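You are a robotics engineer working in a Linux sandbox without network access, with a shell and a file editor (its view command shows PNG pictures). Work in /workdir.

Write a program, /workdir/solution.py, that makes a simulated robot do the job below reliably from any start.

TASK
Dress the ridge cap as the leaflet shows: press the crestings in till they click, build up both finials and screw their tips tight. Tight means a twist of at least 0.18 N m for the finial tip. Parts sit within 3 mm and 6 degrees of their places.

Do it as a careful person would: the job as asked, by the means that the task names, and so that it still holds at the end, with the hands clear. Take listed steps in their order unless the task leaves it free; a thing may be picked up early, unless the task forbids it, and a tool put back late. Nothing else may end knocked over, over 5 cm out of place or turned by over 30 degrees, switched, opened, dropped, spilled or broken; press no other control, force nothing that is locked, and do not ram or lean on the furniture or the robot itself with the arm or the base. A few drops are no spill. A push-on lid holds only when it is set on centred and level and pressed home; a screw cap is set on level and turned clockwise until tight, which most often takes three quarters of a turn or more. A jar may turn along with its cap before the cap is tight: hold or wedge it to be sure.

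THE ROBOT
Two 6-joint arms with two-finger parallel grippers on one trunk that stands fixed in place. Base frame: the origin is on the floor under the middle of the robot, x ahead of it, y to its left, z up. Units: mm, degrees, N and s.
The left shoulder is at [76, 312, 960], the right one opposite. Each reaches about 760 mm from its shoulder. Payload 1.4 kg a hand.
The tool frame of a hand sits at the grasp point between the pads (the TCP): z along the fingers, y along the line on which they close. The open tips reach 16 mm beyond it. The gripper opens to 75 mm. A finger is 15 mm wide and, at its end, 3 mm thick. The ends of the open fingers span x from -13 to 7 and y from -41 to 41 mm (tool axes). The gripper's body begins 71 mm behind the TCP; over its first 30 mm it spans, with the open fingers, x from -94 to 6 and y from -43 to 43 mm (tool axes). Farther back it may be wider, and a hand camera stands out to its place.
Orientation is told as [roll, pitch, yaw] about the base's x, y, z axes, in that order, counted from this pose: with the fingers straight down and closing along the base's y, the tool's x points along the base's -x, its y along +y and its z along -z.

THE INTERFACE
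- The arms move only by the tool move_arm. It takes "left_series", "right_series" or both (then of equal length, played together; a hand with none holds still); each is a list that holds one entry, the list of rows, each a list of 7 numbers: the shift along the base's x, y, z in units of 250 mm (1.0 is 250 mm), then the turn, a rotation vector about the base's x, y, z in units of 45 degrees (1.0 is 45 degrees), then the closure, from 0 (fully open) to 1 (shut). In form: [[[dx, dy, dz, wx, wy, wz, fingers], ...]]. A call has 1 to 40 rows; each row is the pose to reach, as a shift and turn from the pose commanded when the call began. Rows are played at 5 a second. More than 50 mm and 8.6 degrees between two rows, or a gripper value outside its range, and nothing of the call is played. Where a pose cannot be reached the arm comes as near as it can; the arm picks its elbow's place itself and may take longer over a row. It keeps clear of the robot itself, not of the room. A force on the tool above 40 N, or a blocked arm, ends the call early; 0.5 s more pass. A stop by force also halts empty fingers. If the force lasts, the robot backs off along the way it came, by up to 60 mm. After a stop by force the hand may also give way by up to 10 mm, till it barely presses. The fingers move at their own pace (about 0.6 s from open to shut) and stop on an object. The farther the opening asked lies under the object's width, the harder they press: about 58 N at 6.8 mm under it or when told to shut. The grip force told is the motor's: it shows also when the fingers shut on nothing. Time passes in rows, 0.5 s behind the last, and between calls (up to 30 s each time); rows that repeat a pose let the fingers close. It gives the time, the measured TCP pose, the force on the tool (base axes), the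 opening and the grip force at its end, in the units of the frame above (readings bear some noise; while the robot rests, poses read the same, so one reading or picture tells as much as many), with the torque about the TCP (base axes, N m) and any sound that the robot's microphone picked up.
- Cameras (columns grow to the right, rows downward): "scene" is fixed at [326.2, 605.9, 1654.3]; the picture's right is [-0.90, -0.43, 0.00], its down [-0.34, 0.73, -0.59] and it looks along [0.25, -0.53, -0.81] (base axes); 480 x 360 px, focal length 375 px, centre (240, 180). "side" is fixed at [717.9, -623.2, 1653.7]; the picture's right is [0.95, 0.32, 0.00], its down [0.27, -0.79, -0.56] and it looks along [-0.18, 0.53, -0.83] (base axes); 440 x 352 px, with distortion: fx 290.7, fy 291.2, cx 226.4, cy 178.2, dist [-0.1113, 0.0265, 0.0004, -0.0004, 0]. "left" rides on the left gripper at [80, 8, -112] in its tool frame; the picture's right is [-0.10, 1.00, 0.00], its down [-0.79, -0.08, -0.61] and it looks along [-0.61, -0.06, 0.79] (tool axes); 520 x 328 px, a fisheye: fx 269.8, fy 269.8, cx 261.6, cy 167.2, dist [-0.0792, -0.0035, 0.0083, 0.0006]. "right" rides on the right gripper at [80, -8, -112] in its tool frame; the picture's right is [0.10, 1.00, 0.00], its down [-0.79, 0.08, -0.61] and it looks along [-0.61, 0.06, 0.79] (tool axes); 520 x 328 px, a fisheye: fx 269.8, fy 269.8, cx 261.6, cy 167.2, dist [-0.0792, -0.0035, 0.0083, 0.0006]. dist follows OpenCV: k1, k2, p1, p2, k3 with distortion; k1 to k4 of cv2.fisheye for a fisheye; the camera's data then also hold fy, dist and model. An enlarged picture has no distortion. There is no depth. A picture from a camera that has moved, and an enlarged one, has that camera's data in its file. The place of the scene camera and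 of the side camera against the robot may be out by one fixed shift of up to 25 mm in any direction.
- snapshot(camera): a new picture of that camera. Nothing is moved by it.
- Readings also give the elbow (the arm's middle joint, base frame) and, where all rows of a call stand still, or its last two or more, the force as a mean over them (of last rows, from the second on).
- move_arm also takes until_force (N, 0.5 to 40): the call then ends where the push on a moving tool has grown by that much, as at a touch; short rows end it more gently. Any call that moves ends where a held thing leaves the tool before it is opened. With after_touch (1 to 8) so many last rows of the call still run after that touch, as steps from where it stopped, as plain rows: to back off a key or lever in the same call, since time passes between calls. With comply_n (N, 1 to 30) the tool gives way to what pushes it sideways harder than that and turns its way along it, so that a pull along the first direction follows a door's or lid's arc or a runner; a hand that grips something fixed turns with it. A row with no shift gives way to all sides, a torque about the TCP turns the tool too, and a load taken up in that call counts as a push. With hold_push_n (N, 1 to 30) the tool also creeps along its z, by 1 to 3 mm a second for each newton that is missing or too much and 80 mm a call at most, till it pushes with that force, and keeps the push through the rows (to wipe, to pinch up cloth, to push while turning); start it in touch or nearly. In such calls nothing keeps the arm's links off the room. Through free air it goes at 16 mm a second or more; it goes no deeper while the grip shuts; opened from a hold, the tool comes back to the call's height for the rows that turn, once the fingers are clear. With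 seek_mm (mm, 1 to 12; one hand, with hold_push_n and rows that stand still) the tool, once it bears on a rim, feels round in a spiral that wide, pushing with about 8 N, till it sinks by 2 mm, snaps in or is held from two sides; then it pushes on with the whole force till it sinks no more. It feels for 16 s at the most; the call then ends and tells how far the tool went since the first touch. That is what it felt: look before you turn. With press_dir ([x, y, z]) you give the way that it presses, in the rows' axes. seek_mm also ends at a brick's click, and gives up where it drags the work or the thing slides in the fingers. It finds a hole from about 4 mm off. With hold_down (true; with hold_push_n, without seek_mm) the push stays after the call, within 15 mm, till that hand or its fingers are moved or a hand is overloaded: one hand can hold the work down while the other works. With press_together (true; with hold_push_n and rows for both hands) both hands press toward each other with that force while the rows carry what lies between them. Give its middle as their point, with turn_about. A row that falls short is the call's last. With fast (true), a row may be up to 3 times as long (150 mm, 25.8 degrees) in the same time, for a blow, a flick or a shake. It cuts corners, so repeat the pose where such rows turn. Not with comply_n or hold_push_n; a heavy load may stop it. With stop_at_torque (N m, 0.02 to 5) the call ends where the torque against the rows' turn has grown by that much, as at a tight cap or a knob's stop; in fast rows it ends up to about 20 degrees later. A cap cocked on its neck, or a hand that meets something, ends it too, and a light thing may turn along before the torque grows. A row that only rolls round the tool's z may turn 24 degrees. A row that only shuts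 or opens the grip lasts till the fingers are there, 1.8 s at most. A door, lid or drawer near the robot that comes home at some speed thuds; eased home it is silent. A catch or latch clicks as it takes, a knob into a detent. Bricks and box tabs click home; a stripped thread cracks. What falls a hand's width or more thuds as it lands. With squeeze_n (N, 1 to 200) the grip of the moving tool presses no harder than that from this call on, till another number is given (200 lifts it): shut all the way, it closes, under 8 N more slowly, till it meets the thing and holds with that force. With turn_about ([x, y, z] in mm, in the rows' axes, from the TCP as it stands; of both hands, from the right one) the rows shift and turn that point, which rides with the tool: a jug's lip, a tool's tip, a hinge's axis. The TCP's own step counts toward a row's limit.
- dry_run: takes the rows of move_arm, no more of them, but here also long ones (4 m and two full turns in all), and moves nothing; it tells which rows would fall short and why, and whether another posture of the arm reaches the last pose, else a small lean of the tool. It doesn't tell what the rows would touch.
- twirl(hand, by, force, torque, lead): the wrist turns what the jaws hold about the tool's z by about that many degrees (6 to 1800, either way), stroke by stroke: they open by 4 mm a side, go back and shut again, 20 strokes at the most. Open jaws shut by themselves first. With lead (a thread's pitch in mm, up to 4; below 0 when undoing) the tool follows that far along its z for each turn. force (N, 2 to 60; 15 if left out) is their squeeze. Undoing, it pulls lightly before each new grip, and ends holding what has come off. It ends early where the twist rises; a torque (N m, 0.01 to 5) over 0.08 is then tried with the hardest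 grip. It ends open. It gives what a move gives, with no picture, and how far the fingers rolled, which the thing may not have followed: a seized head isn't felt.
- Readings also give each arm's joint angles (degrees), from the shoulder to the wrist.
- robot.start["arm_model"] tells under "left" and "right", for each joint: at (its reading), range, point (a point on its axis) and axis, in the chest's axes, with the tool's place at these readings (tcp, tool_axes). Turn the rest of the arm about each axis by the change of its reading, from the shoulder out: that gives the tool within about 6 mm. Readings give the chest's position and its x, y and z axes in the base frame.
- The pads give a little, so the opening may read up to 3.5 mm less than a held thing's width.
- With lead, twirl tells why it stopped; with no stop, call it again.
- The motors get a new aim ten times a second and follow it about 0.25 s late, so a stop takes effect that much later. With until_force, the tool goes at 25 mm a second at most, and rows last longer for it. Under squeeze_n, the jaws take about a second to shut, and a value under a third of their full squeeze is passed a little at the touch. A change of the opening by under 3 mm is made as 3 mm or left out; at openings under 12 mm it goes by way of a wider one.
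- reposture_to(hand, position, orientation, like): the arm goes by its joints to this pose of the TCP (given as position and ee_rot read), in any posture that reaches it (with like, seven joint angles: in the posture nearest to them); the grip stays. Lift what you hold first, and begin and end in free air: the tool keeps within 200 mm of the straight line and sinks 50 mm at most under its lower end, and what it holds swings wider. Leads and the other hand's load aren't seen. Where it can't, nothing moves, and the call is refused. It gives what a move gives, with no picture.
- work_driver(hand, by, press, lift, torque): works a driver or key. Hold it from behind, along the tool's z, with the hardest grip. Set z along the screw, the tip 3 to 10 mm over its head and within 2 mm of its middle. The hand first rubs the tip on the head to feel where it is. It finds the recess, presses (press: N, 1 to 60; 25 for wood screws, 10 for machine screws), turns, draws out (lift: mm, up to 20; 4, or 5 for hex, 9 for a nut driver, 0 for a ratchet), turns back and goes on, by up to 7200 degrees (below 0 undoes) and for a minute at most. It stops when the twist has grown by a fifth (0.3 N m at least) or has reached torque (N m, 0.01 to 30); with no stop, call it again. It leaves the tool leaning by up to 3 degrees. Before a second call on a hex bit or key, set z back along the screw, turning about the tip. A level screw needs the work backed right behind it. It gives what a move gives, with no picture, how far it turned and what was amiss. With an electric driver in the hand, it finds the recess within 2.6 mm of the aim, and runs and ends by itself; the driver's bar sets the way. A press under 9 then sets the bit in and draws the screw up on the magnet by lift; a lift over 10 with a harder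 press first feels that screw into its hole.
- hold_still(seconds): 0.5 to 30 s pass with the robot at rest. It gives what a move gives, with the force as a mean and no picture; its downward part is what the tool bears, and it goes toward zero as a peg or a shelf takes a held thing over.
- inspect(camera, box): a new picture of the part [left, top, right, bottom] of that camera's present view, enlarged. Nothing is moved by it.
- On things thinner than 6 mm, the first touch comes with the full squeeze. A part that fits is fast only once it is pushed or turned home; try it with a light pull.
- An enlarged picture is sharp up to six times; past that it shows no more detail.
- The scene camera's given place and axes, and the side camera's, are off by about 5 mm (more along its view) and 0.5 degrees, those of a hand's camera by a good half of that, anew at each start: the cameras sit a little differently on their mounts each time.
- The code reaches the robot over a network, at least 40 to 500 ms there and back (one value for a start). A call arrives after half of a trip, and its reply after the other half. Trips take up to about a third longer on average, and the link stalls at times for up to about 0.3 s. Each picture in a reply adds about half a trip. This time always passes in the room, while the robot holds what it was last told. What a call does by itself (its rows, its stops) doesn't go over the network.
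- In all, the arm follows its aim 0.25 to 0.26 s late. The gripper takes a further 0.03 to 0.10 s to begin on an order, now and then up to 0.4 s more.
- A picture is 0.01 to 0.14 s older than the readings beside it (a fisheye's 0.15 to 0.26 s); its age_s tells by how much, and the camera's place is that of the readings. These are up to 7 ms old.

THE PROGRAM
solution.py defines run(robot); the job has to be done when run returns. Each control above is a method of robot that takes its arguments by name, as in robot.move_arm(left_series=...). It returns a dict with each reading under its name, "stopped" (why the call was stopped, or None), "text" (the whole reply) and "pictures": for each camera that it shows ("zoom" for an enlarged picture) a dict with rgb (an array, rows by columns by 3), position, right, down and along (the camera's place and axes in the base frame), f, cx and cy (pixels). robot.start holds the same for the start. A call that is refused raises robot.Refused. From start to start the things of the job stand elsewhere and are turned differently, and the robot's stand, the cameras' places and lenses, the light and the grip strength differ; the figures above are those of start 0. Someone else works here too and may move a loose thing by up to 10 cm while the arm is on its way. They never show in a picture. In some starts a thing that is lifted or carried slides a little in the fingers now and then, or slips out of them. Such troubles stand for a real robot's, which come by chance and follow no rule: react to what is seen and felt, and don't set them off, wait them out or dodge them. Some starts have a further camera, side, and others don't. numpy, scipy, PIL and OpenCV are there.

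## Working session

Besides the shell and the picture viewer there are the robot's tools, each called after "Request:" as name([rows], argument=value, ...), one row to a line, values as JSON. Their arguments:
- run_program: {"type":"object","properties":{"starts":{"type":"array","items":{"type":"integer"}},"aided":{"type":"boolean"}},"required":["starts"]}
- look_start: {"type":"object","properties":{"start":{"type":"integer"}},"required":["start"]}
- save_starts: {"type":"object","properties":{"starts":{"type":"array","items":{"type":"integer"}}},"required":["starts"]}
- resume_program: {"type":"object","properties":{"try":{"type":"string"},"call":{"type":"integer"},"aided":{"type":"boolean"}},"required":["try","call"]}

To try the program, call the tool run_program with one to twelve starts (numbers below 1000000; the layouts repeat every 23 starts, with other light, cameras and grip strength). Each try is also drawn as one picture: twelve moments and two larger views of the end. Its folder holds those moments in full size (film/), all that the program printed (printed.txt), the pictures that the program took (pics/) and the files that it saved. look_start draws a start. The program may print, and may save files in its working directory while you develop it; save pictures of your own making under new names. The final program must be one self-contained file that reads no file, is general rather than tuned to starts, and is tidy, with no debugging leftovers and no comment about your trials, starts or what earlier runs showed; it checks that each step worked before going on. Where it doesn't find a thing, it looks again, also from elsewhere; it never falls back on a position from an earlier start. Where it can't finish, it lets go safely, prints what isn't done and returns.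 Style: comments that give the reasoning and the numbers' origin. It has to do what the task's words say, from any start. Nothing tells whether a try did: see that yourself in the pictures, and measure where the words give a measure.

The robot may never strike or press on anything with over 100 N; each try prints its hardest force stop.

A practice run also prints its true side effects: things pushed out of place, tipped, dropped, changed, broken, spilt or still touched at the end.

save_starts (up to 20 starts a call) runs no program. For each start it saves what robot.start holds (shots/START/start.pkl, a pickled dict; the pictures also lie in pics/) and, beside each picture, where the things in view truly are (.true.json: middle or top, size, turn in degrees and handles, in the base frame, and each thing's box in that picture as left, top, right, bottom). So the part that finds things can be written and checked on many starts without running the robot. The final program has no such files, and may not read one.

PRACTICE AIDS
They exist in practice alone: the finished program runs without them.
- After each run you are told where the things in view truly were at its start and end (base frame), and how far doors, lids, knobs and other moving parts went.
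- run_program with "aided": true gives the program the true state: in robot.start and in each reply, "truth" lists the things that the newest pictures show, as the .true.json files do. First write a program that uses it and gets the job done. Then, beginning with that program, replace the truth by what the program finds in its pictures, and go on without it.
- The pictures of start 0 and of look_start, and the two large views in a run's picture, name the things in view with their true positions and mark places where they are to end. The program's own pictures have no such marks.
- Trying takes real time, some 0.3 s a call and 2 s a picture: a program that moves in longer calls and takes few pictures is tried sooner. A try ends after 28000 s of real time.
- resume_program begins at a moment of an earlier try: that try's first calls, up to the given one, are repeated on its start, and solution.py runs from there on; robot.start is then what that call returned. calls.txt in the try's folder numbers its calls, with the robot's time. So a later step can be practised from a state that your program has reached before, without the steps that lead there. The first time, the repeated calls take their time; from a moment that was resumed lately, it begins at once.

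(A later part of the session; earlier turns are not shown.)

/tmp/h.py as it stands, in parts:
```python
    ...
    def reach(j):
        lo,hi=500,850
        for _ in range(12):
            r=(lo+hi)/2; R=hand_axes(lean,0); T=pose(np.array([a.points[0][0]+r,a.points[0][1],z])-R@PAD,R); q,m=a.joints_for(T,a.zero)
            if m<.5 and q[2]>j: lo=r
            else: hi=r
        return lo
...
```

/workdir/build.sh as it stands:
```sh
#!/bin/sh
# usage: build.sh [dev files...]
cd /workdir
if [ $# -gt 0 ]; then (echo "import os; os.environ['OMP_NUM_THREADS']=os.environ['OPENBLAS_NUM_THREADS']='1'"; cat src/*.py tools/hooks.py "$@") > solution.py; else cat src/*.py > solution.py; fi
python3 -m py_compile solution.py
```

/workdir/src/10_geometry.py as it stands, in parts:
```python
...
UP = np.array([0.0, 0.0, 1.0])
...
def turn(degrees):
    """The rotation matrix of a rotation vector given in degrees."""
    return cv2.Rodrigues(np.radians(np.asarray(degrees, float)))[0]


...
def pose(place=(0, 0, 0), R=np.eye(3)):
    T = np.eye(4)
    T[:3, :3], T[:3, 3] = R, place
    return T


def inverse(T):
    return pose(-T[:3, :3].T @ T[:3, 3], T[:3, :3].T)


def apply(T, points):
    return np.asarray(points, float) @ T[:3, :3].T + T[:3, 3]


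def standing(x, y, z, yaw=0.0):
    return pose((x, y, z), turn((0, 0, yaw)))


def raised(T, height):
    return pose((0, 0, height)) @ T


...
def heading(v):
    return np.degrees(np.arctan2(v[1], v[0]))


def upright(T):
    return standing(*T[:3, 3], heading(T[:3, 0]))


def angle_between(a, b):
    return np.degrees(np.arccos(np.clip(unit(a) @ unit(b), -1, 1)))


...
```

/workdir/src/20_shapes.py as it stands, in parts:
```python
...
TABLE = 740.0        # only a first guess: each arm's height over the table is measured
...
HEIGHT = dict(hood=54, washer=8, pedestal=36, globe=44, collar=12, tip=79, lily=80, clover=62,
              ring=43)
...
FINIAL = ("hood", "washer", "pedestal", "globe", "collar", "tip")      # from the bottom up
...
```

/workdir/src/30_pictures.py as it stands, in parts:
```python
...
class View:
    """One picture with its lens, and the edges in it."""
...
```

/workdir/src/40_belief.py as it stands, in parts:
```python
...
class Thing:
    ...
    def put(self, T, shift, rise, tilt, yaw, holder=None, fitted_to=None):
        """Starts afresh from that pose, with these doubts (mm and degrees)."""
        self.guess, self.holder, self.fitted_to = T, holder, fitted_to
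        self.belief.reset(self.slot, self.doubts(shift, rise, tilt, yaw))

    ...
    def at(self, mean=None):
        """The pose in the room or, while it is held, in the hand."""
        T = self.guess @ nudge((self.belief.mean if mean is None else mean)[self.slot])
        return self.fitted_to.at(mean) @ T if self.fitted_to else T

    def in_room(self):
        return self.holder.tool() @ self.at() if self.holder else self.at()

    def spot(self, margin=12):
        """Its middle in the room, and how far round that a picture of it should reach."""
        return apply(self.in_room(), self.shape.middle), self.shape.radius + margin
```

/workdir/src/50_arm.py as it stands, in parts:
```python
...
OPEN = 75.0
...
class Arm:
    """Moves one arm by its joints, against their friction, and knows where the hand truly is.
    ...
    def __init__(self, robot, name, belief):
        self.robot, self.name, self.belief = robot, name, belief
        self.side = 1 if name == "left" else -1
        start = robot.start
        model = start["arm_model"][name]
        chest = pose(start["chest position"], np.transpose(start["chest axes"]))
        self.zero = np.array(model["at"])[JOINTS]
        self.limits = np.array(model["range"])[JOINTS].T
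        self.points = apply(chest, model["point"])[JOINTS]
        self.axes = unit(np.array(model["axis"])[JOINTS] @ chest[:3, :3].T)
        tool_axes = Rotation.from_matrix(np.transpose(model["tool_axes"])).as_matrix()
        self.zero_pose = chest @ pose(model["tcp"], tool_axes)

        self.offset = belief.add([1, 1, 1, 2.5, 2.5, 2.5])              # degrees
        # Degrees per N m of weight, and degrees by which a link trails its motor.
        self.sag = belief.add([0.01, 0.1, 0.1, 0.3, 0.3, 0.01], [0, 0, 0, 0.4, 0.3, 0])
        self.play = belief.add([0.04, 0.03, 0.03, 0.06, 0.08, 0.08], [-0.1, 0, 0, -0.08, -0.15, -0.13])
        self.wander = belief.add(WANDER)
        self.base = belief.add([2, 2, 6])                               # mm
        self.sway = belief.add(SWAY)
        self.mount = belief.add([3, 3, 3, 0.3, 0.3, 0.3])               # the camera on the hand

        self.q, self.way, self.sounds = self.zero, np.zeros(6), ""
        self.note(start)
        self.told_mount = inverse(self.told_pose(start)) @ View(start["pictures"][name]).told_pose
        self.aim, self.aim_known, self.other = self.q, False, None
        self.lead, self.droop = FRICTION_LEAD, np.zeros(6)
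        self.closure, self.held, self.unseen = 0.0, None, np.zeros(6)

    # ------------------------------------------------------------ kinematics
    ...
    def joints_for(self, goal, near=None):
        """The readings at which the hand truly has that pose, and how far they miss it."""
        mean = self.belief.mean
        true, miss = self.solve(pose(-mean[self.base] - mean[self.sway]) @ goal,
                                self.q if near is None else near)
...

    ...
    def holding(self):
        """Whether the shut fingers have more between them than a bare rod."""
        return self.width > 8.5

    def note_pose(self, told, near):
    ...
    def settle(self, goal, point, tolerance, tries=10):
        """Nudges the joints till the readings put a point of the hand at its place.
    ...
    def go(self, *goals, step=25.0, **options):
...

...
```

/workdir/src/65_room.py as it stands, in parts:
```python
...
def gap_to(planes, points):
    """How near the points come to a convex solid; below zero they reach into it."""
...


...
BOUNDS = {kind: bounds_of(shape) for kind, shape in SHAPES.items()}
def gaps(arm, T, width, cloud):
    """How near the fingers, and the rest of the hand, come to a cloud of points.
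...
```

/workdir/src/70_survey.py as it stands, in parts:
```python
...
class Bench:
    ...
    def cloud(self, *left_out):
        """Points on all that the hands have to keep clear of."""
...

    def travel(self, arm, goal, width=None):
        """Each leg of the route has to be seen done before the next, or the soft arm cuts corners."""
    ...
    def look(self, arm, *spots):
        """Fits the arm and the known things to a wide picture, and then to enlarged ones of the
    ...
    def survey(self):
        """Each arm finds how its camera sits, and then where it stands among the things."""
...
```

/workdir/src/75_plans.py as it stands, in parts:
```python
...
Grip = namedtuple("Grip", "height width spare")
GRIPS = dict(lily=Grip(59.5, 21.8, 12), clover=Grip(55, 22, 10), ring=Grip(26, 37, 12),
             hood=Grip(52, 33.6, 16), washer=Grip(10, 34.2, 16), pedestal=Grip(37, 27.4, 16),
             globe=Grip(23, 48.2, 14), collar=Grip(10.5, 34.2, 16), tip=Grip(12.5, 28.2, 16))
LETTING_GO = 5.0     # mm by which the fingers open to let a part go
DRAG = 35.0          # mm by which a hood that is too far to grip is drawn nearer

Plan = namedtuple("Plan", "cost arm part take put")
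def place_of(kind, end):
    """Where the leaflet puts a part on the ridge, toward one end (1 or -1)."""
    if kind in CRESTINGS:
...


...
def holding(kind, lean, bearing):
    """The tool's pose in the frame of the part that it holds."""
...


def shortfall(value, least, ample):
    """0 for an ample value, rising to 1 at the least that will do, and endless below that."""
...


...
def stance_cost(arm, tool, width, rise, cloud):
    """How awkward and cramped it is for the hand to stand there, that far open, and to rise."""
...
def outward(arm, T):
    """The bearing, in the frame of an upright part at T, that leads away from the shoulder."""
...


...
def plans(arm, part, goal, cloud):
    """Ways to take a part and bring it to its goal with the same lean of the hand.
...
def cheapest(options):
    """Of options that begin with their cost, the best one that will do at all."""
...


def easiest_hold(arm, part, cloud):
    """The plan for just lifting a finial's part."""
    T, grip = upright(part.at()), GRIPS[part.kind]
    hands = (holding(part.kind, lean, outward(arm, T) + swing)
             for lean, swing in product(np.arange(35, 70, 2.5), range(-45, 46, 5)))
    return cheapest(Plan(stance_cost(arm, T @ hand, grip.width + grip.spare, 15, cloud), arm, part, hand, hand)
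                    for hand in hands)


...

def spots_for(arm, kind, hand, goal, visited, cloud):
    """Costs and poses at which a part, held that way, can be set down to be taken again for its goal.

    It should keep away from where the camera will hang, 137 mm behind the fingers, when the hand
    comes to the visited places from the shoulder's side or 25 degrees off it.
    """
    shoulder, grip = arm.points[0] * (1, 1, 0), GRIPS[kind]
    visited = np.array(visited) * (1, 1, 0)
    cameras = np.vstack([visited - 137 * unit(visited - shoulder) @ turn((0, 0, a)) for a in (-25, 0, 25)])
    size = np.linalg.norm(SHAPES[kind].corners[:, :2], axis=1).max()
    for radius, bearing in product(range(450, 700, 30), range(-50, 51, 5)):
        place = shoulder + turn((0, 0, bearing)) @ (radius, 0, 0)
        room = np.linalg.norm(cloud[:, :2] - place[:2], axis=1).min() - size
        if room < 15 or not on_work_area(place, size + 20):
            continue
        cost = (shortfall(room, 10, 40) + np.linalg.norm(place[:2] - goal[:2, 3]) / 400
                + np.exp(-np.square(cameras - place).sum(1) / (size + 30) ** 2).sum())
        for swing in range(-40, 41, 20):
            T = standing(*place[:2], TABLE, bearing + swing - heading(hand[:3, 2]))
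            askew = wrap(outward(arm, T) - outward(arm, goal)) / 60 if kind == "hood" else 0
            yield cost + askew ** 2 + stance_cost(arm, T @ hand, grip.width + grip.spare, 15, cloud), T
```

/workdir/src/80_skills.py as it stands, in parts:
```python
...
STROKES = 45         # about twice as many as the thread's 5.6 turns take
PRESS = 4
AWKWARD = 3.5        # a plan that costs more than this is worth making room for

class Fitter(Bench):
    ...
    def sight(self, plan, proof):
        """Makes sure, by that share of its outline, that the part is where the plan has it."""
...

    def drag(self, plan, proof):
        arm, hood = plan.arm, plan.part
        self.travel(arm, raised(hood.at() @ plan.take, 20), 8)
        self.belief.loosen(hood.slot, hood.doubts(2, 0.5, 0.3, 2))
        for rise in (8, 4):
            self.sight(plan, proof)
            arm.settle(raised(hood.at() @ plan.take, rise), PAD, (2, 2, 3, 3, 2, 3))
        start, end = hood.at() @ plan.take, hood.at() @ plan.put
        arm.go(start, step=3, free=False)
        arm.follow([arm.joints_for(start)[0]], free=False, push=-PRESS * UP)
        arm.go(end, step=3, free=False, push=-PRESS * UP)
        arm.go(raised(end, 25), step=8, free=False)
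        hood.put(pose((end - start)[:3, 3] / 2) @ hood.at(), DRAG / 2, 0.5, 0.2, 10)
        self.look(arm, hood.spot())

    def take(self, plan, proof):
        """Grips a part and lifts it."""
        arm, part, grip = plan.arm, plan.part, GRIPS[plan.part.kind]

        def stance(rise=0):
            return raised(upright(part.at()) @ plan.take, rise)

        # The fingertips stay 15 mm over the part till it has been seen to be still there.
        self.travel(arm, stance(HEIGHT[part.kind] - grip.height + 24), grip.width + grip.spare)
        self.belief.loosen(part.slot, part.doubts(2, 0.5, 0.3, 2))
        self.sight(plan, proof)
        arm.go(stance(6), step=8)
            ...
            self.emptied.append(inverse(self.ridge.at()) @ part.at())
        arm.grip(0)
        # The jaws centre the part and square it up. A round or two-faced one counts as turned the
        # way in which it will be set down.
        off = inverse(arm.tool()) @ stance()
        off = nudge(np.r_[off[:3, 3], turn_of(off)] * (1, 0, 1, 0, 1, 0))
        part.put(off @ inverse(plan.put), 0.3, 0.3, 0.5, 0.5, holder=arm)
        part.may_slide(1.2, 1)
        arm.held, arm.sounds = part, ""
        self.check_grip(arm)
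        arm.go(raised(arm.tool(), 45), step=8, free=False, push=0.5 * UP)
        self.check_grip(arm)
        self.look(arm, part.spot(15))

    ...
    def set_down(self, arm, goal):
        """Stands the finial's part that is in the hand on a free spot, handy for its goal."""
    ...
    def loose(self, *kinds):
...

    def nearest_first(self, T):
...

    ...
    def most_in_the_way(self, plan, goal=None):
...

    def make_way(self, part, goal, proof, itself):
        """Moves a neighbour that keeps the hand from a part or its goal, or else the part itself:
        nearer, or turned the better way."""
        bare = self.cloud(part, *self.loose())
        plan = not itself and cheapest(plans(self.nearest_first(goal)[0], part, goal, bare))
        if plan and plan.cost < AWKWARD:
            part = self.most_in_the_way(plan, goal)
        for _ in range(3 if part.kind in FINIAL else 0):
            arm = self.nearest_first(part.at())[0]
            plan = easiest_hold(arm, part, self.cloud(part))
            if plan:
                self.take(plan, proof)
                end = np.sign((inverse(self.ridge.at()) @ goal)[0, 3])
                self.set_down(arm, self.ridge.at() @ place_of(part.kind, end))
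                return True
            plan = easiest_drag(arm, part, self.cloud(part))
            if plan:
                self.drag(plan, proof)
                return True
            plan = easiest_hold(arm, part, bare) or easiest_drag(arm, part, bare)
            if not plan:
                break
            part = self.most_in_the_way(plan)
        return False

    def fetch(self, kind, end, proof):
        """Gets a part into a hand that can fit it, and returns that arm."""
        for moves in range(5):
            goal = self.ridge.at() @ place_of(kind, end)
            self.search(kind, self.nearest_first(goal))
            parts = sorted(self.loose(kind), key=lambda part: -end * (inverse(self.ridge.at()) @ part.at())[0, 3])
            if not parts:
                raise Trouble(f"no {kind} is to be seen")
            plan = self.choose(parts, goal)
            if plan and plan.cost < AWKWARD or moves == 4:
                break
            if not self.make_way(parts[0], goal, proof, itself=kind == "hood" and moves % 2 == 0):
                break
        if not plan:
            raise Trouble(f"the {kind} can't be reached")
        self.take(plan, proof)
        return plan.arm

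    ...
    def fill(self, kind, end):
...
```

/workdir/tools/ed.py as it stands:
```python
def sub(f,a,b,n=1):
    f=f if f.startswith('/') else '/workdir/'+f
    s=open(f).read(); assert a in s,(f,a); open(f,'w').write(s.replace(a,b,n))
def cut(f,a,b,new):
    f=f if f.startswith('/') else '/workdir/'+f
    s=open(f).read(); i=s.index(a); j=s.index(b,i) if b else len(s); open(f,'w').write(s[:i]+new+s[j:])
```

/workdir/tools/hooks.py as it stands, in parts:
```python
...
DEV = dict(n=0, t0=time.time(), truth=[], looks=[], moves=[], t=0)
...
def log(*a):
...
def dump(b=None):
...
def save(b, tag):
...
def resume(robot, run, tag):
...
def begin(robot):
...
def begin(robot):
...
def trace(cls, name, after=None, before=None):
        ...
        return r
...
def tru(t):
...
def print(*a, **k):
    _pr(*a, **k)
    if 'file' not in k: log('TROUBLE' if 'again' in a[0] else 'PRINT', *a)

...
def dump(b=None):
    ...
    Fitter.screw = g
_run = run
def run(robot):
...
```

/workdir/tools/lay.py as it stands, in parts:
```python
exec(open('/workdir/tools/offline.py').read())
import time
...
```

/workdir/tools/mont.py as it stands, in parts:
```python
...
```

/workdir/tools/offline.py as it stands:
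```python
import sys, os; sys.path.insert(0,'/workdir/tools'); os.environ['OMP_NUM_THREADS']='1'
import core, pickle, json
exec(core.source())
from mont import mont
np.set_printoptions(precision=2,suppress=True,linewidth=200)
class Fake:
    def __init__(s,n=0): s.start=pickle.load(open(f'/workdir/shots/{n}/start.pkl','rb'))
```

```bash
cd /workdir && PYTHONPATH=tools python3 - <<'E'
from ed import *
import re
sub('src/50_arm.py','''        """Whether the shut fingers have more between them than a bare rod."""
        return self.width > 8.5
''','''        """Whether the shut fingers still have their part between them, and not just its rod."""
        return self.width > self.gripped / 3
''')
sub('src/50_arm.py','''        self.closure, self.held, self.unseen = 0.0, None, np.zeros(6)
''','''        self.closure, self.held, self.gripped, self.unseen = 0.0, None, OPEN, np.zeros(6)
''')
sub('src/75_plans.py','''collar=Grip(10.5, 34.2, 16), tip=Grip(12.5, 28.2, 16))
''','''collar=Grip(10.5, 34.2, 16), tip=Grip(12.5, 28.2, 16),
             knob=Grip(71.7, 9.4, 20))      # a tip by its top, where knob and taper both bear
''')
sub('src/75_plans.py','''DRAG = 35.0          # mm by which a hood that is too far to grip is drawn nearer
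''','''RAKING = 45.0        # mm by which a hood that is too far to grip is drawn nearer
''')
s=open('src/75_plans.py').read()
a=s.index('def easiest_hold'); b=s.index('def spots_for')
s=s[:a]+'''def holds(arm, part, grip, lean, cloud):
    """Plans for just lifting a finial's part by one of the GRIPS."""
    T, width = upright(part.at()), GRIPS[grip].width + GRIPS[grip].spare
    for swing in range(-45, 46, 5):
        hand = holding(grip, lean, outward(arm, T) + swing)
        yield Plan(stance_cost(arm, T @ hand, width, 15, cloud), arm, part, hand, holding(grip, lean, 0))


def easiest_hold(arm, part, cloud):
    return cheapest(plan for lean in np.arange(35, 70, 2.5) for plan in holds(arm, part, part.kind, lean, cloud))


def hooks(arm, hood, hand, cloud):
    """Plans for raking a hood nearer with a tip that the hand holds by its knob, from the tip's -x.

    Tilted outward, the tip reaches some 35 mm beyond the pads, and the 45 degree shoulder of its
    foot stands about upright. The waist over that shoulder is laid 5 mm behind the neck's far edge.
    """
    T = upright(hood.at())
    for tilt, swing in product((40, 45, 50, 55), range(-20, 21, 5)):
        frame = standing(0, 0, HEIGHT["hood"], outward(arm, T) + swing)
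        start = (frame @ pose((GRIPS["hood"].width / 2 + 5, 0, 0), turn((0, -tilt, 0)))
                 @ pose((8.6, 0, -19.9)) @ hand)
        back = pose(-RAKING * frame[:3, 0])
        cost = sum(stance_cost(arm, T @ tool, 0, 25, cloud) for tool in (start, back @ start))
        room = gap_to(BOUNDS["hood"], apply(inverse(T @ back), cloud))
        yield Plan(cost + shortfall(room, 0, 10) + ((tilt - 50) / 15) ** 2, arm, hood, start, back @ start)


def easiest_raking(arm, hood, tip, cloud):
    """The cost of raking a hood nearer, and the plans for taking the tip and for hooking with it."""
    options = []
    for lean in range(20, 50, 5):
        take = cheapest(holds(arm, tip, "knob", lean, cloud))
        hook = take and cheapest(hooks(arm, hood, take.put, cloud))
        options += [(take.cost + hook.cost, take, hook)] if hook else []
    return cheapest(options)


'''+s[b:]
open('src/75_plans.py','w').write(s)
s=open('src/80_skills.py').read()
a=s.index('    def drag('); b=s.index('    def take(')
s=s[:a]+s[b:]
s=s.replace('PRESS = 4\n','')
s=s.replace('''    def take(self, plan, proof):
        """Grips a part and lifts it."""
        arm, part, grip = plan.arm, plan.part, GRIPS[plan.part.kind]
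''','''    def take(self, plan, proof, grip=None):
        """Grips a part and lifts it."""
        arm, part, grip = plan.arm, plan.part, GRIPS[grip or plan.part.kind]
''')
s=s.replace('''        arm.held, arm.sounds = part, ""
''','''        arm.held, arm.gripped, arm.sounds = part, grip.width, ""
''')
a=s.index('    def make_way('); b=s.index('    def fetch(')
s=s[:a]+'''    def rake(self, take, hook, proof):
        """Draws a hood nearer that stands beyond the fingertips' reach."""
        arm, tip, hood = take.arm, take.part, hook.part

        def stance(tool, rise):
            return raised(hood.at() @ tool @ inverse(take.put), rise) @ inverse(tip.at())

        self.take(take, proof, "knob")
        self.travel(arm, stance(hook.take, 35))
        for rise in (22, 22):
            self.sight(hook, proof)
            arm.settle(stance(hook.take, rise), apply(tip.at(), (0, 0, 20)), (2, 2, 3, 3, 3, 3))
        for tool, rise in ((hook.take, 0), (hook.put, 0), (hook.put, 35)):
            arm.go(stance(tool, rise), step=4, free=False)
        hood.put(pose((hood.at()[:3, :3] @ (hook.put - hook.take)[:3, 3]) * 0.7) @ hood.at(), 15, 0.5, 0.2, 10)
        self.look(arm, hood.spot())

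    def make_way(self, part, goal, proof, itself):
        """Moves a neighbour that keeps the hand from a part or its goal, or else the part itself:
        nearer, or turned the better way."""
        bare = self.cloud(part, *self.loose())
        plan = not itself and cheapest(plans(self.nearest_first(goal)[0], part, goal, bare))
        if plan and plan.cost < AWKWARD:
            part = self.most_in_the_way(plan, goal)
        for _ in range(3 if part.kind in FINIAL else 0):
            arm = self.nearest_first(part.at())[0]
            plan = easiest_hold(arm, part, bare)
            if part.kind == "hood" and not (plan and plan.cost < AWKWARD):
                tip = min(self.loose("tip"), key=lambda tip: np.linalg.norm(tip.at()[:3, 3] - arm.points[0]))
                raking = easiest_raking(arm, part, tip, self.cloud(part, tip))
                if raking:
                    self.rake(*raking[1:], proof)
                    break
                plan = (easiest_raking(arm, part, tip, bare) or [None])[-1]
            elif hold := easiest_hold(arm, part, self.cloud(part)):
                self.take(hold, proof)
                break
            if not plan:
                return False
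            part = self.most_in_the_way(plan)
        else:
            return False
        end = np.sign((inverse(self.ridge.at()) @ goal)[0, 3])
        self.set_down(arm, self.ridge.at() @ place_of(arm.held.kind, end))
        return True

'''+s[b:]
open('src/80_skills.py','w').write(s)
E
cat > /tmp/d.py <<'E'
exec(open('/workdir/tools/offline.py').read())
os.chdir('/tmp'); exec(open('/workdir/tools/hooks.py').read().replace("_run = run","_run=None"))
class R: start={}; Refused=Exception
for run_ in ('037_start4','037_start9'):
    b=resume(R(),run_,'survey'); hood=min(b.loose('hood'),key=lambda t:t.at()[1,3]); tip=min(b.loose('tip'),key=lambda t:t.at()[1,3]); a=b.arms[1]
    for cl in (b.cloud(hood,tip),b.cloud(*b.loose())):
        t0=time.time(); r=easiest_raking(a,hood,tip,cl)
        if r:
          for p in r[1:]: T=p.part.at()@p.take; print('%.2f'%p.cost,T[:3,3],angle_between(T[:3,2],-UP),heading(T[:3,2]),a.joints_for(T,a.zero)[0],gaps(a,T,0,cl),time.time()-t0)
        else: print(None)
for r in range(720,752,4):
    hood.put(standing(a.points[0][0]+r,-330,TABLE,-90),1,1,1,1); p=easiest_hold(a,hood,b.cloud(*b.loose())); print(r,p and (round(p.cost,2),angle_between(p.take[:3,2],-UP),a.joints_for(hood.at()@p.take,a.zero)[0][2]))
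E
./build.sh; python3 /tmp/d.py
```

```text
0.00 [ 526.11 -402.83  820.31] 29.966070131904733 -12.665364223334107 [-11.49  37.54  95.35  18.52  90.81  -1.31] (np.float64(55.945242993331135), np.float64(75.20396629265008)) 5.462238788604736
0.59 [ 775.49 -450.86  836.86] 79.95396131281993 -6.7816508261703525 [-12.42  76.85  50.82 -26.56  84.31  -2.64] (np.float64(1000.0), np.float64(16.740066877829918)) 5.468049049377441
0.00 [ 526.11 -402.83  820.31] 29.966070131904733 -12.665364223334107 [-11.49  37.54  95.35  18.52  90.81  -1.31] (np.float64(1000.0), np.float64(83.5454902591622)) 5.046654224395752
0.37 [ 775.79 -449.05  836.86] 79.95900396431003 -11.782319784555094 [-10.9   76.59  51.41 -26.95  90.74  -1.5 ] (np.float64(1000.0), np.float64(18.36965506022102)) 5.051166296005249
0.09 [ 642.03 -368.    820.01] 35.02397398379903 -6.774217364741763 [-6.35 59.31 58.05 29.58 90.09  1.25] (np.float64(66.37674732436057), np.float64(69.70332303470039)) 4.418048620223999
0.59 [ 782.21 -409.86  838.91] 79.98249862235437 -13.761033586430585 [ -6.98  77.15  50.31 -25.68  96.47   2.3 ] (np.float64(1000.0), np.float64(20.06978129794129)) 4.4271628856658936
0.09 [ 642.03 -368.    820.01] 35.02397398379903 -6.774217364741763 [-6.35 59.31 58.05 29.58 90.09  1.25] (np.float64(71.04259764573331), np.float64(72.85993852840275)) 5.427403688430786
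0.53 [ 781.91 -411.35  838.91] 79.98167323594087 -8.760757570232643 [ -8.47  76.86  50.95 -26.09  90.08   1.17] (np.float64(1000.0), np.float64(20.071630093243925)) 5.432286024093628
720 (np.float64(1.78), np.float64(65.00000000005343), np.float64(41.91092716910805))Traceback (most recent call last):
  File "/tmp/d.py", line 12, in <module>
    hood.put(standing(a.points[0][0]+r,-330,TABLE,-90),1,1,1,1); p=easiest_hold(a,hood,b.cloud(*b.loose())); print(r,p and (round(p.cost,2),angle_between(p.take[:3,2],-UP),a.joints_for(hood.at()@p.take,a.zero)[0][2]))
                                                                                                             ~~~~~^^^^^^^^^^^^^^^^^^^^^^^^^^^^^^^^^^^^^^^^^^^^^^^^^^^^^^^^^^^^^^^^^^^^^^^^^^^^^^^^^^^^^^^^^^^^^^^^^^^^^^^
  File "<string>", line 130, in print
TypeError: argument of type 'int' is not iterable
```

```bash
cd /workdir && sed -i "s/log('TROUBLE' if 'again' in a\[0\] else/log('TROUBLE' if 'again' in str(a[0]) else/" tools/hooks.py && python3 /tmp/d.py | tail -8; cat > tools/x2.py <<'E'
_go = Arm.follow
def _f(self, *a, **k):
    r = _go(self, *a, **k)
    import sys
    f = sys._getframe(1)
    if f.f_code.co_name == 'go': f = f.f_back
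    if f.f_code.co_name == 'rake':
        hood = f.f_locals['hood']; c = apply(f.f_locals['tip'].in_room(), (-8.6, 0, 19.9)) - hood.at()[:3, 3]
        log('RAKESTEP', r, 'waist', c, 'F', self.reply[self.name + '_contact_force'], 'J3 %.0f' % self.q[2], self.width)
        v = View(self.robot.snapshot(camera=self.name)['pictures'][self.name]); cv2.imwrite('r%04d.jpg' % v.n, v.rgb[::-1, ::-1, ::-1]); log(tru(hood), tru(f.f_locals['tip']))
    return r
Arm.follow = _f
def run(robot):
  try:
    b = begin(robot); b.survey(); b.fill('hood', -1)
  except Exception: log(traceback.format_exc())
  finally: dump()
E
cat >> tools/hooks.py <<'E'
trace(Fitter, 'rake', lambda b, r, t, p, *a: log('RAKED', p.part.at()[:3, 3], heading(p.part.at()[:3, 0]), tru(p.part)), lambda b, t, p, *a: (log('RAKE', p.cost, p.part.at()[:3, 3], heading(p.part.at()[:3, 0])), save(b, 'rake%d' % DEV['n'])))
E
./build.sh tools/x2.py
```

```text
720 (np.float64(1.78), np.float64(65.00000000005343), np.float64(41.91092716910805))
724 (np.float64(2.41), np.float64(65.00000000005343), np.float64(37.990897735871414))
728 (np.float64(3.1), np.float64(67.50000000004746), np.float64(39.764694109273385))
732 (np.float64(3.85), np.float64(67.50000000004746), np.float64(35.455233648629104))
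736 (np.float64(4.96), np.float64(67.50000000004746), np.float64(30.071575285374056))
740 None
744 None
748 None
```

Request:
run_program(starts=[4,9], aided=true)

```text
start 4: the program ran to its end; ended at 284 s after 197 calls; force stops 0; side effects: none; picture: runs/040_start4/film.png
truly, at the start (base frame, mm): end hood middle [792.0, 262.0, 767.0], turned 76.0 degrees; weather washer middle [474.0, 231.0, 744.0], turned 71.0 degrees; finial pedestal middle [576.0, 282.0, 758.0], turned 81.0 degrees; finial globe middle [639.0, 364.0, 762.0], turned 103.0 degrees; finial collar middle [459.0, 306.0, 746.0], turned 58.0 degrees; end hood middle [811.0, -459.0, 767.0], turned -58.0 degrees; weather washer middle [555.0, -495.0, 744.0], turned -68.0 degrees; finial pedestal middle [460.0, -403.0, 758.0], turned -82.0 degrees; finial globe middle [635.0, -377.0, 762.0], turned -66.0 degrees; finial collar middle [509.0, -331.0, 746.0], turned -54.0 degrees; lily cresting middle [479.0, 89.0, 793.0], turned -70.0 degrees; clover cresting middle [504.0, 22.0, 783.0], turned -70.0 degrees; ring cresting middle [455.0, 157.0, 774.0], turned -70.0 degrees; finial tip middle [560.0, 399.0, 779.0], turned -99.0 degrees; lily cresting middle [504.0, -229.0, 793.0], turned -80.0 degrees; clover cresting middle [478.0, -87.0, 783.0], turned -80.0 degrees
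truly, at the end (base frame, mm): end hood middle [792.0, 262.0, 767.0], turned 76.0 degrees; weather washer middle [474.0, 231.0, 744.0], turned 71.0 degrees; finial pedestal middle [576.0, 282.0, 758.0], turned 81.0 degrees; finial globe middle [639.0, 364.0, 762.0], turned 103.0 degrees; finial collar middle [459.0, 306.0, 746.0], turned 58.0 degrees; end hood middle [670.0, -244.0, 775.0], turned -89.0 degrees; weather washer middle [555.0, -495.0, 744.0], turned -68.0 degrees; finial pedestal middle [460.0, -403.0, 758.0], turned -82.0 degrees; finial globe middle [635.0, -377.0, 762.0], turned -66.0 degrees; finial collar middle [509.0, -331.0, 746.0], turned -54.0 degrees; lily cresting middle [479.0, 89.0, 793.0], turned -70.0 degrees; clover cresting middle [504.0, 22.0, 783.0], turned -70.0 degrees; ring cresting middle [455.0, 157.0, 774.0], turned -70.0 degrees; finial tip middle [560.0, 399.0, 779.0], turned -99.0 degrees; lily cresting middle [504.0, -229.0, 793.0], turned -80.0 degrees; clover cresting middle [478.0, -87.0, 783.0], turned -80.0 degrees

start 9: the program ran to its end; ended at 153 s after 116 calls; force stops 0; side effects: ridge tip1 is still touched; picture: runs/040_start9/film.png
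truly, at the start (base frame, mm): end hood middle [718.0, 359.0, 767.0], turned 87.0 degrees; weather washer middle [468.0, 210.0, 744.0], turned 58.0 degrees; finial pedestal middle [551.0, 127.0, 758.0], turned 101.0 degrees; finial globe middle [570.0, 368.0, 762.0], turned 111.0 degrees; finial collar middle [527.0, 241.0, 746.0], turned 83.0 degrees; end hood middle [799.0, -425.0, 767.0], turned -110.0 degrees; weather washer middle [618.0, -515.0, 744.0], turned -121.0 degrees; finial pedestal middle [459.0, -445.0, 758.0], turned -93.0 degrees; finial globe middle [558.0, -332.0, 762.0], turned -123.0 degrees; finial collar middle [585.0, -400.0, 746.0], turned -86.0 degrees; lily cresting middle [474.0, 64.0, 793.0], turned -94.0 degrees; clover cresting middle [470.0, -8.0, 783.0], turned -94.0 degrees; ring cresting middle [479.0, 136.0, 774.0], turned -94.0 degrees; finial tip middle [458.0, 376.0, 779.0], turned -88.0 degrees; lily cresting middle [471.0, -228.0, 793.0], turned -115.0 degrees; clover cresting middle [533.0, -98.0, 783.0], turned -115.0 degrees
truly, at the end (base frame, mm): end hood middle [718.0, 359.0, 767.0], turned 87.0 degrees; weather washer middle [468.0, 210.0, 744.0], turned 58.0 degrees; finial pedestal middle [551.0, 127.0, 758.0], turned 101.0 degrees; finial globe middle [570.0, 368.0, 762.0], turned 111.0 degrees; finial collar middle [527.0, 241.0, 746.0], turned 83.0 degrees; end hood middle [777.0, -419.0, 767.0], turned -106.0 degrees; weather washer middle [618.0, -515.0, 744.0], turned -121.0 degrees; finial pedestal middle [459.0, -445.0, 758.0], turned -93.0 degrees; finial globe middle [558.0, -332.0, 762.0], turned -123.0 degrees; finial collar middle [585.0, -400.0, 746.0], turned -86.0 degrees; lily cresting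 middle [474.0, 64.0, 793.0], turned -94.0 degrees; clover cresting middle [470.0, -8.0, 783.0], turned -94.0 degrees; ring cresting middle [479.0, 136.0, 774.0], turned -94.0 degrees; finial tip middle [458.0, 376.0, 779.0], turned -88.0 degrees; lily cresting middle [471.0, -228.0, 793.0], turned -115.0 degrees; clover cresting middle [533.0, -98.0, 783.0], turned -115.0 degrees
Trying again: the hood isn't where it was.
Trying again: the right arm is held up.
Trying again: the right arm is held up.
Trying again: the right arm is held up.
```

```bash
cd /workdir && W=200 ./E 040 "TROUBLE|Error|thud|EXTRA|RAKE|MOVED|PLAN|TAKEN|SETDOWN|FITTED|INHAND|sight" 45
```

```text
== runs/040_start4
[72 123s] RAKE 0.6254249688673726 [ 798.09 -450.28 740.31] -58.035473386526895
[72 123s] PLAN tip right 0.00 lean 30 [ 531.35 -401. 740.49] bearing -12
[77 133s] sight tip 0.87
[81 137s] sight tip 0.90
[86 142s] sight tip 0.89
[92 151s] INHAND tip [ 1.04 -1.05 -0.4 ] [-0.6 -0.79 0.01] q 0.77 w 11.3 
[92 151s] TAKEN tip w 11.3 in-hand off [ 0.01 -1.05 -0.57] [-0.6 -0.81 0.01] 
[98 162s] sight hood 0.49
[102 168s] sight hood 0.50
[104 172s] RAKESTEP True waist [21.86 -4.04 62.08] F [-5.1, 1.6, 0.3] J3 46 11.3
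[106 177s] MOVED end hood [ 774. -459. 767.] yaw -53 tilt 0
[106 177s] RAKESTEP True waist [-20.88 2.83 53.85] F [2.8, -1.1, -1.6] J3 71 11.3
[108 182s] MOVED end hood [ 767. -460. 767.] yaw -52 tilt 0
[108 182s] RAKESTEP True waist [-28.9 7.56 66.84] F [2.6, -0.6, -2.3] J3 72 11.3
[112 187s] RAKED [ 762.27 -449.64 739.75] -53.702139368652404 [767, -460, 767] yaw -52 tilt 0 z [740, 794] err [ 4.25 -1.5 -0.23]
[125 221s] SETDOWN [('tip', array([551., -71.]), '')]
[127 228s] PLAN hood right 2.91 lean 65 [ 760.66 -449.93 739.52] bearing -4
[132 237s] sight hood 0.72
[136 241s] sight hood 0.84
[144 248s] sight hood 0.83
[152 259s] TAKEN hood w 32.8 in-hand off [ 0.91 1.04 -0.16] [ 0.46 -0.74 0.34] [762, -458, 794] yaw -52 tilt 2 z [765, 824] err [-0.64 -3.05 0.48]
[197 340s] FITTED hood -1 [ 0.15 0.04 0.39 -0.2 -0.03 0.19] proof 0.73 [670, -244, 775] yaw -89 tilt 0 z [748, 802] err [-0.73 -1.23 -0.42]
== runs/040_start9
[68 113s] RAKE 1.4477432857100017 [ 819.52 -392.09 739.7 ] -111.88503755771387
[68 113s] PLAN tip right 0.39 lean 35 [ 663.8 -351.55 740.3 ] bearing -5
[73 123s] sight tip 0.92
[77 127s] sight tip 0.92
[82 131s] sight tip 0.92
[90 140s] TAKEN tip w 11.2 in-hand off [-3.02 0.89 -0.07] [ 0.52 0.62 -0.02] 
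[96 149s] sight hood 0.39
[96 149s] TROUBLE Trying again: the hood isn't where it was.
[98 156s] MOVED end hood [ 777. -419. 767.] yaw -106 tilt 0
[101 162s] TROUBLE Trying again: the right arm is held up.
[106 171s] TROUBLE Trying again: the right arm is held up.
[111 181s] TROUBLE Trying again: the right arm is held up.
```

```bash
cd /workdir && python3 tools/mont.py v/m.png 3 0.6 runs/040_start9/o0095.jpg runs/040_start9/o0096.jpg runs/040_start4/o0097.jpg runs/040_start4/o0098.jpg runs/040_start4/r0104.jpg runs/040_start4/r0106.jpg; grep -E "^\[(6[0-9]|9[0-9]) " runs/040_start9/log.txt | cut -c1-220 | tail -22
```

```text
[60 94s]   ident None [ 415. -474.  765.]
[63 98s]   fit r [63] d [2.93 0.53 1.16] [ 0.28 -0.25  0.04] ridge:0.72/200 clover:0.20/41 hood:0.81/29 pedestal:0.79/25 lily:0.77/44 ring:0.61/23 collar:0.62/10 lily:0.66/67 washer:0.55/14 ring:0.69/37 hood:0.79/46 glob
[64 100s]   fit r [64] d [-0.12 -0.09  0.06] [ 0.    0.01 -0.01] clover:0.73/138
[64 100s]   ident ('clover', array([535., -88., 760.]), '0.73') [548. -72. 765.]
[67 103s]   fit r [67] d [1.19 0.93 0.17] [ 0.21 -0.15 -0.09] ridge:0.78/290 clover:0.29/44 hood:0.96/10 lily:0.77/11 ring:0.68/36 hood:0.88/59 globe:0.81/33 tip:0.88/37 collar:0.77/36 washer:0.93/33 clover:0.77/49
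[68 105s] SURVEYED missing []
[68 105s] CHECKPOINT survey 68
[68 113s] RAKE 1.4477432857100017 [ 819.52 -392.09  739.7 ] -111.88503755771387
[68 113s] CHECKPOINT rake68 68
[68 113s] PLAN tip right 0.39 lean 35.0 [ 663.8  -351.55  740.3 ] bearing -5
[90 140s]   fit r [90] d [-0.02 -0.16 -0.02] [ 0.01 -0.01 -0.02] ridge:0.67/18 hood:0.83/118 tip:0.67/204
[90 140s] TAKEN tip w 11.2 in-hand off [-3.02  0.89 -0.07] [ 0.52  0.62 -0.02] 
[95 148s]   fit r [95] d [-0.34  0.66 -1.99] [0.05 0.23 0.05] hood:0.31/37
[95 148s]   fit r [95] d [-0.  0. -0.] [ 0. -0. -0.] tip:0.83/92
[96 149s]   fit r [96] d [-0.03 -0.01 -0.06] [ 0.03 -0.02 -0.01] hood:0.39/89 tip:0.85/105
[96 149s]   sight hood 0.39
[96 149s] TROUBLE Trying again: the hood isn't where it was.
[96 149s] CHECKPOINT trouble96 96
[98 156s] MOVED end hood [ 777. -419.  767.] yaw -106.0 tilt 0[ WARN:0@0.032] global loadsave.cpp:275 findDecoder imread_('runs/040_start4/r0104.jpg'): can't open/read file: check file path/integrity
Traceback (most recent call last):
  File "/workdir/tools/mont.py", line 17, in <module>
    mont(sys.argv[4:],sys.argv[1],int(sys.argv[2]),float(sys.argv[3]))
    ~~~~^^^^^^^^^^^^^^^^^^^^^^^^^^^^^^^^^^^^^^^^^^^^^^^^^^^^^^^^^^^^^^
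  File "/workdir/tools/mont.py", line 6, in mont
    if scale!=1: im=cv2.resize(im,None,fx=scale,fy=scale,interpolation=cv2.INTER_CUBIC if scale>1 else cv2.INTER_AREA)
                    ~~~~~~~~~~^^^^^^^^^^^^^^^^^^^^^^^^^^^^^^^^^^^^^^^^^^^^^^^^^^^^^^^^^^^^^^^^^^^^^^^^^^^^^^^^^^^^^^^^
cv2.error: OpenCV(4.12.0) /io/opencv/modules/imgproc/src/resize.cpp:4208: error: (-215:Assertion failed) !ssize.empty() in function 'resize'
```

View /workdir/v/m.png

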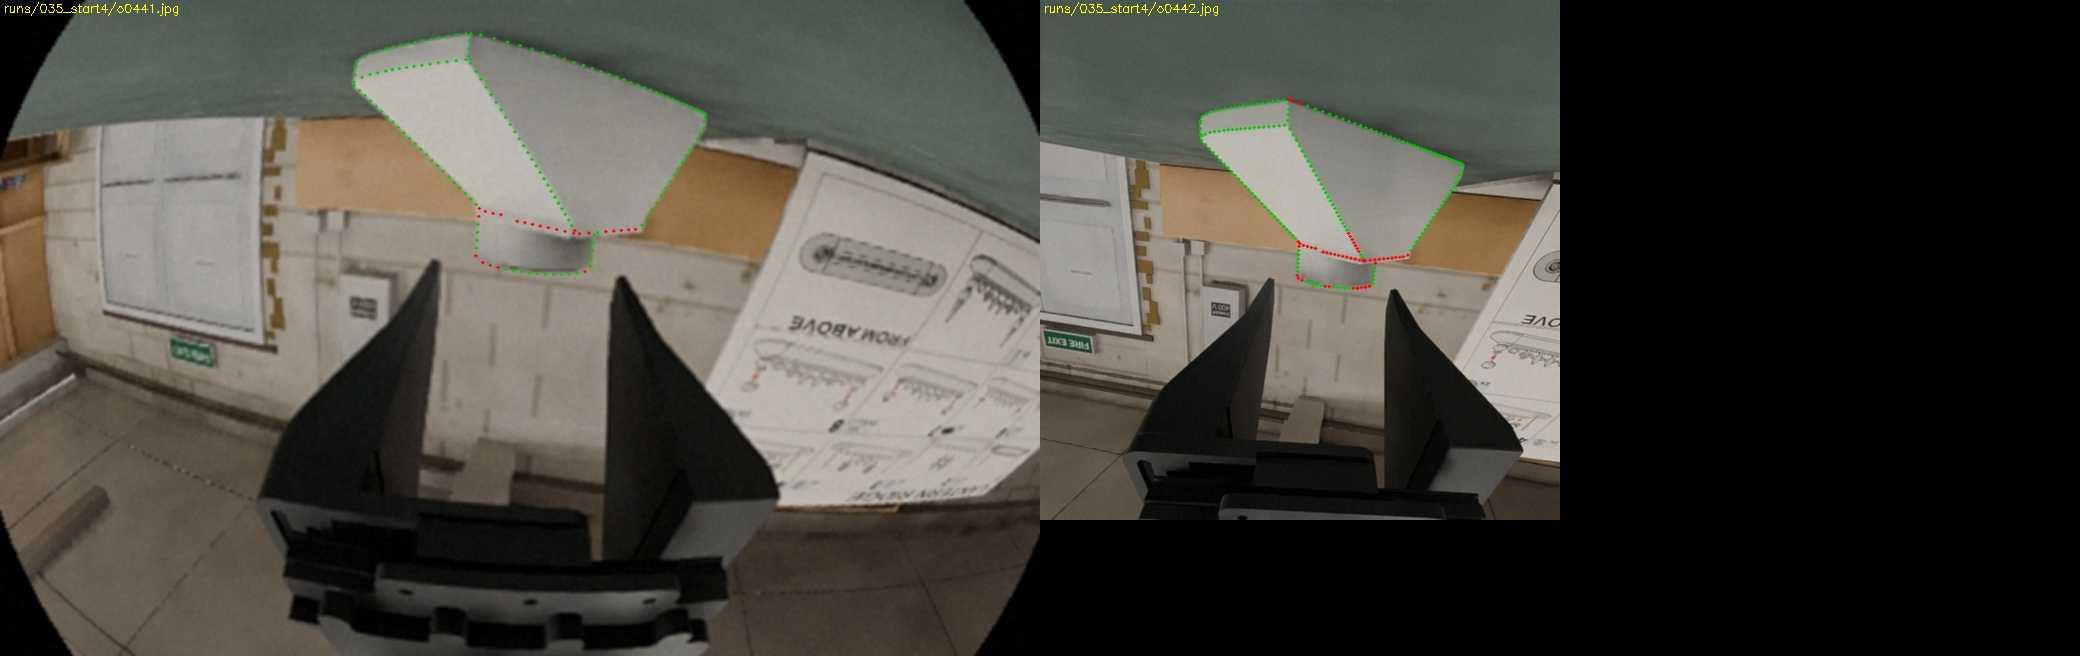

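```bash
cd /workdir && python3 tools/mont.py v/m.png 3 0.6 runs/040_start9/o0095.jpg runs/040_start9/o0096.jpg runs/040_start4/o0097.jpg runs/040_start4/o0098.jpg $(ls runs/040_start4/r0*.jpg | head -2); grep -E "fit r|ident" runs/040_start9/log.txt | cut -c1-130 | head -24;  grep -E "fit r|ident" runs/039_start9/log.txt | cut -c1-130 | head -3
```

```text
[9 12s]   ident None [828.  54. 765.]
[10 14s]   ident ('clover', array([795., 152., 760.]), '0.46') [812. 193. 765.]
[11 16s]   ident ('hood', array([690., 363., 740.]), '0.77') [668. 361. 765.]
[12 18s]   ident ('pedestal', array([540., 134., 740.]), '0.62') [531. 135. 765.]
[13 20s]   ident ('globe', array([541., 375., 740.]), '0.86') [539. 371. 765.]
[14 22s]   ident None [803. 195. 765.]
[15 24s]   ident ('lily', array([468.,  66., 760.]), '0.63') [481.  60. 765.]
[16 26s]   ident ('clover', array([469.,  -6., 760.]), '0.72') [478. -15. 765.]
[17 29s]   ident ('ring', array([468., 137., 760.]), '0.83') [481. 131. 765.]
[18 31s]   ident ('collar', array([509., 246., 740.]), '0.77') [499. 241. 765.]
[19 32s]   ident ('lily', array([ 489., -226.,  760.]), '0.80') [ 504. -264.  765.]
[20 34s]   ident ('clover', array([540., -91., 760.]), '0.83') [ 555. -108.  765.]
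[24 39s]   ident ('washer', array([455., 214., 740.]), '0.92') [443. 211. 765.]
[25 41s]   ident ('tip', array([436., 380., 740.]), '0.92') [439. 385. 765.]
[26 43s]   ident ('clover', array([469.,  -4., 760.]), '0.77') [485. -15. 765.]
[27 45s]   ident ('ring', array([ 512., -157.,  760.]), '0.87') [ 524. -177.  765.]
[34 53s]   ident None [804. 180. 765.]
[35 55s]   ident None [771. 115. 765.]
[40 61s]   fit r [40] d [0. 0. 0.] [ 0.  0. -0.] f1:0.89/79 f-1:0.82/81
[42 63s]   fit r [40, 41, 42] d [0. 0. 0.] [ 0.  0. -0.] f1:0.86/292 f-1:0.72/288
[43 64s]   fit r [43] d [4.49 9.48 5.26] [ 0.43 -2.54  3.2 ] ridge:0.73/348 clover:0.14/47 hood:0.88/40 pedestal:0.74/41 globe:0.8
[44 66s]   fit r [44] d [-0.4   0.41 -0.28] [ 0.04  0.01 -0.01] hood:0.68/179
[44 66s]   ident ('hood', array([ 820., -391.,  740.]), '0.68') [ 793. -386.  765.]
[45 68s]   fit r [45] d [ 0.29 -0.31 -0.19] [ 0.02 -0.02  0.02] globe:0.84/95
[10 12s]   ident ('hood', array([708., 334., 740.]), '0.76') [686. 333. 765.]
[11 15s]   ident None [813. 152. 765.]
[12 17s]   ident None [817.  45. 765.]
```

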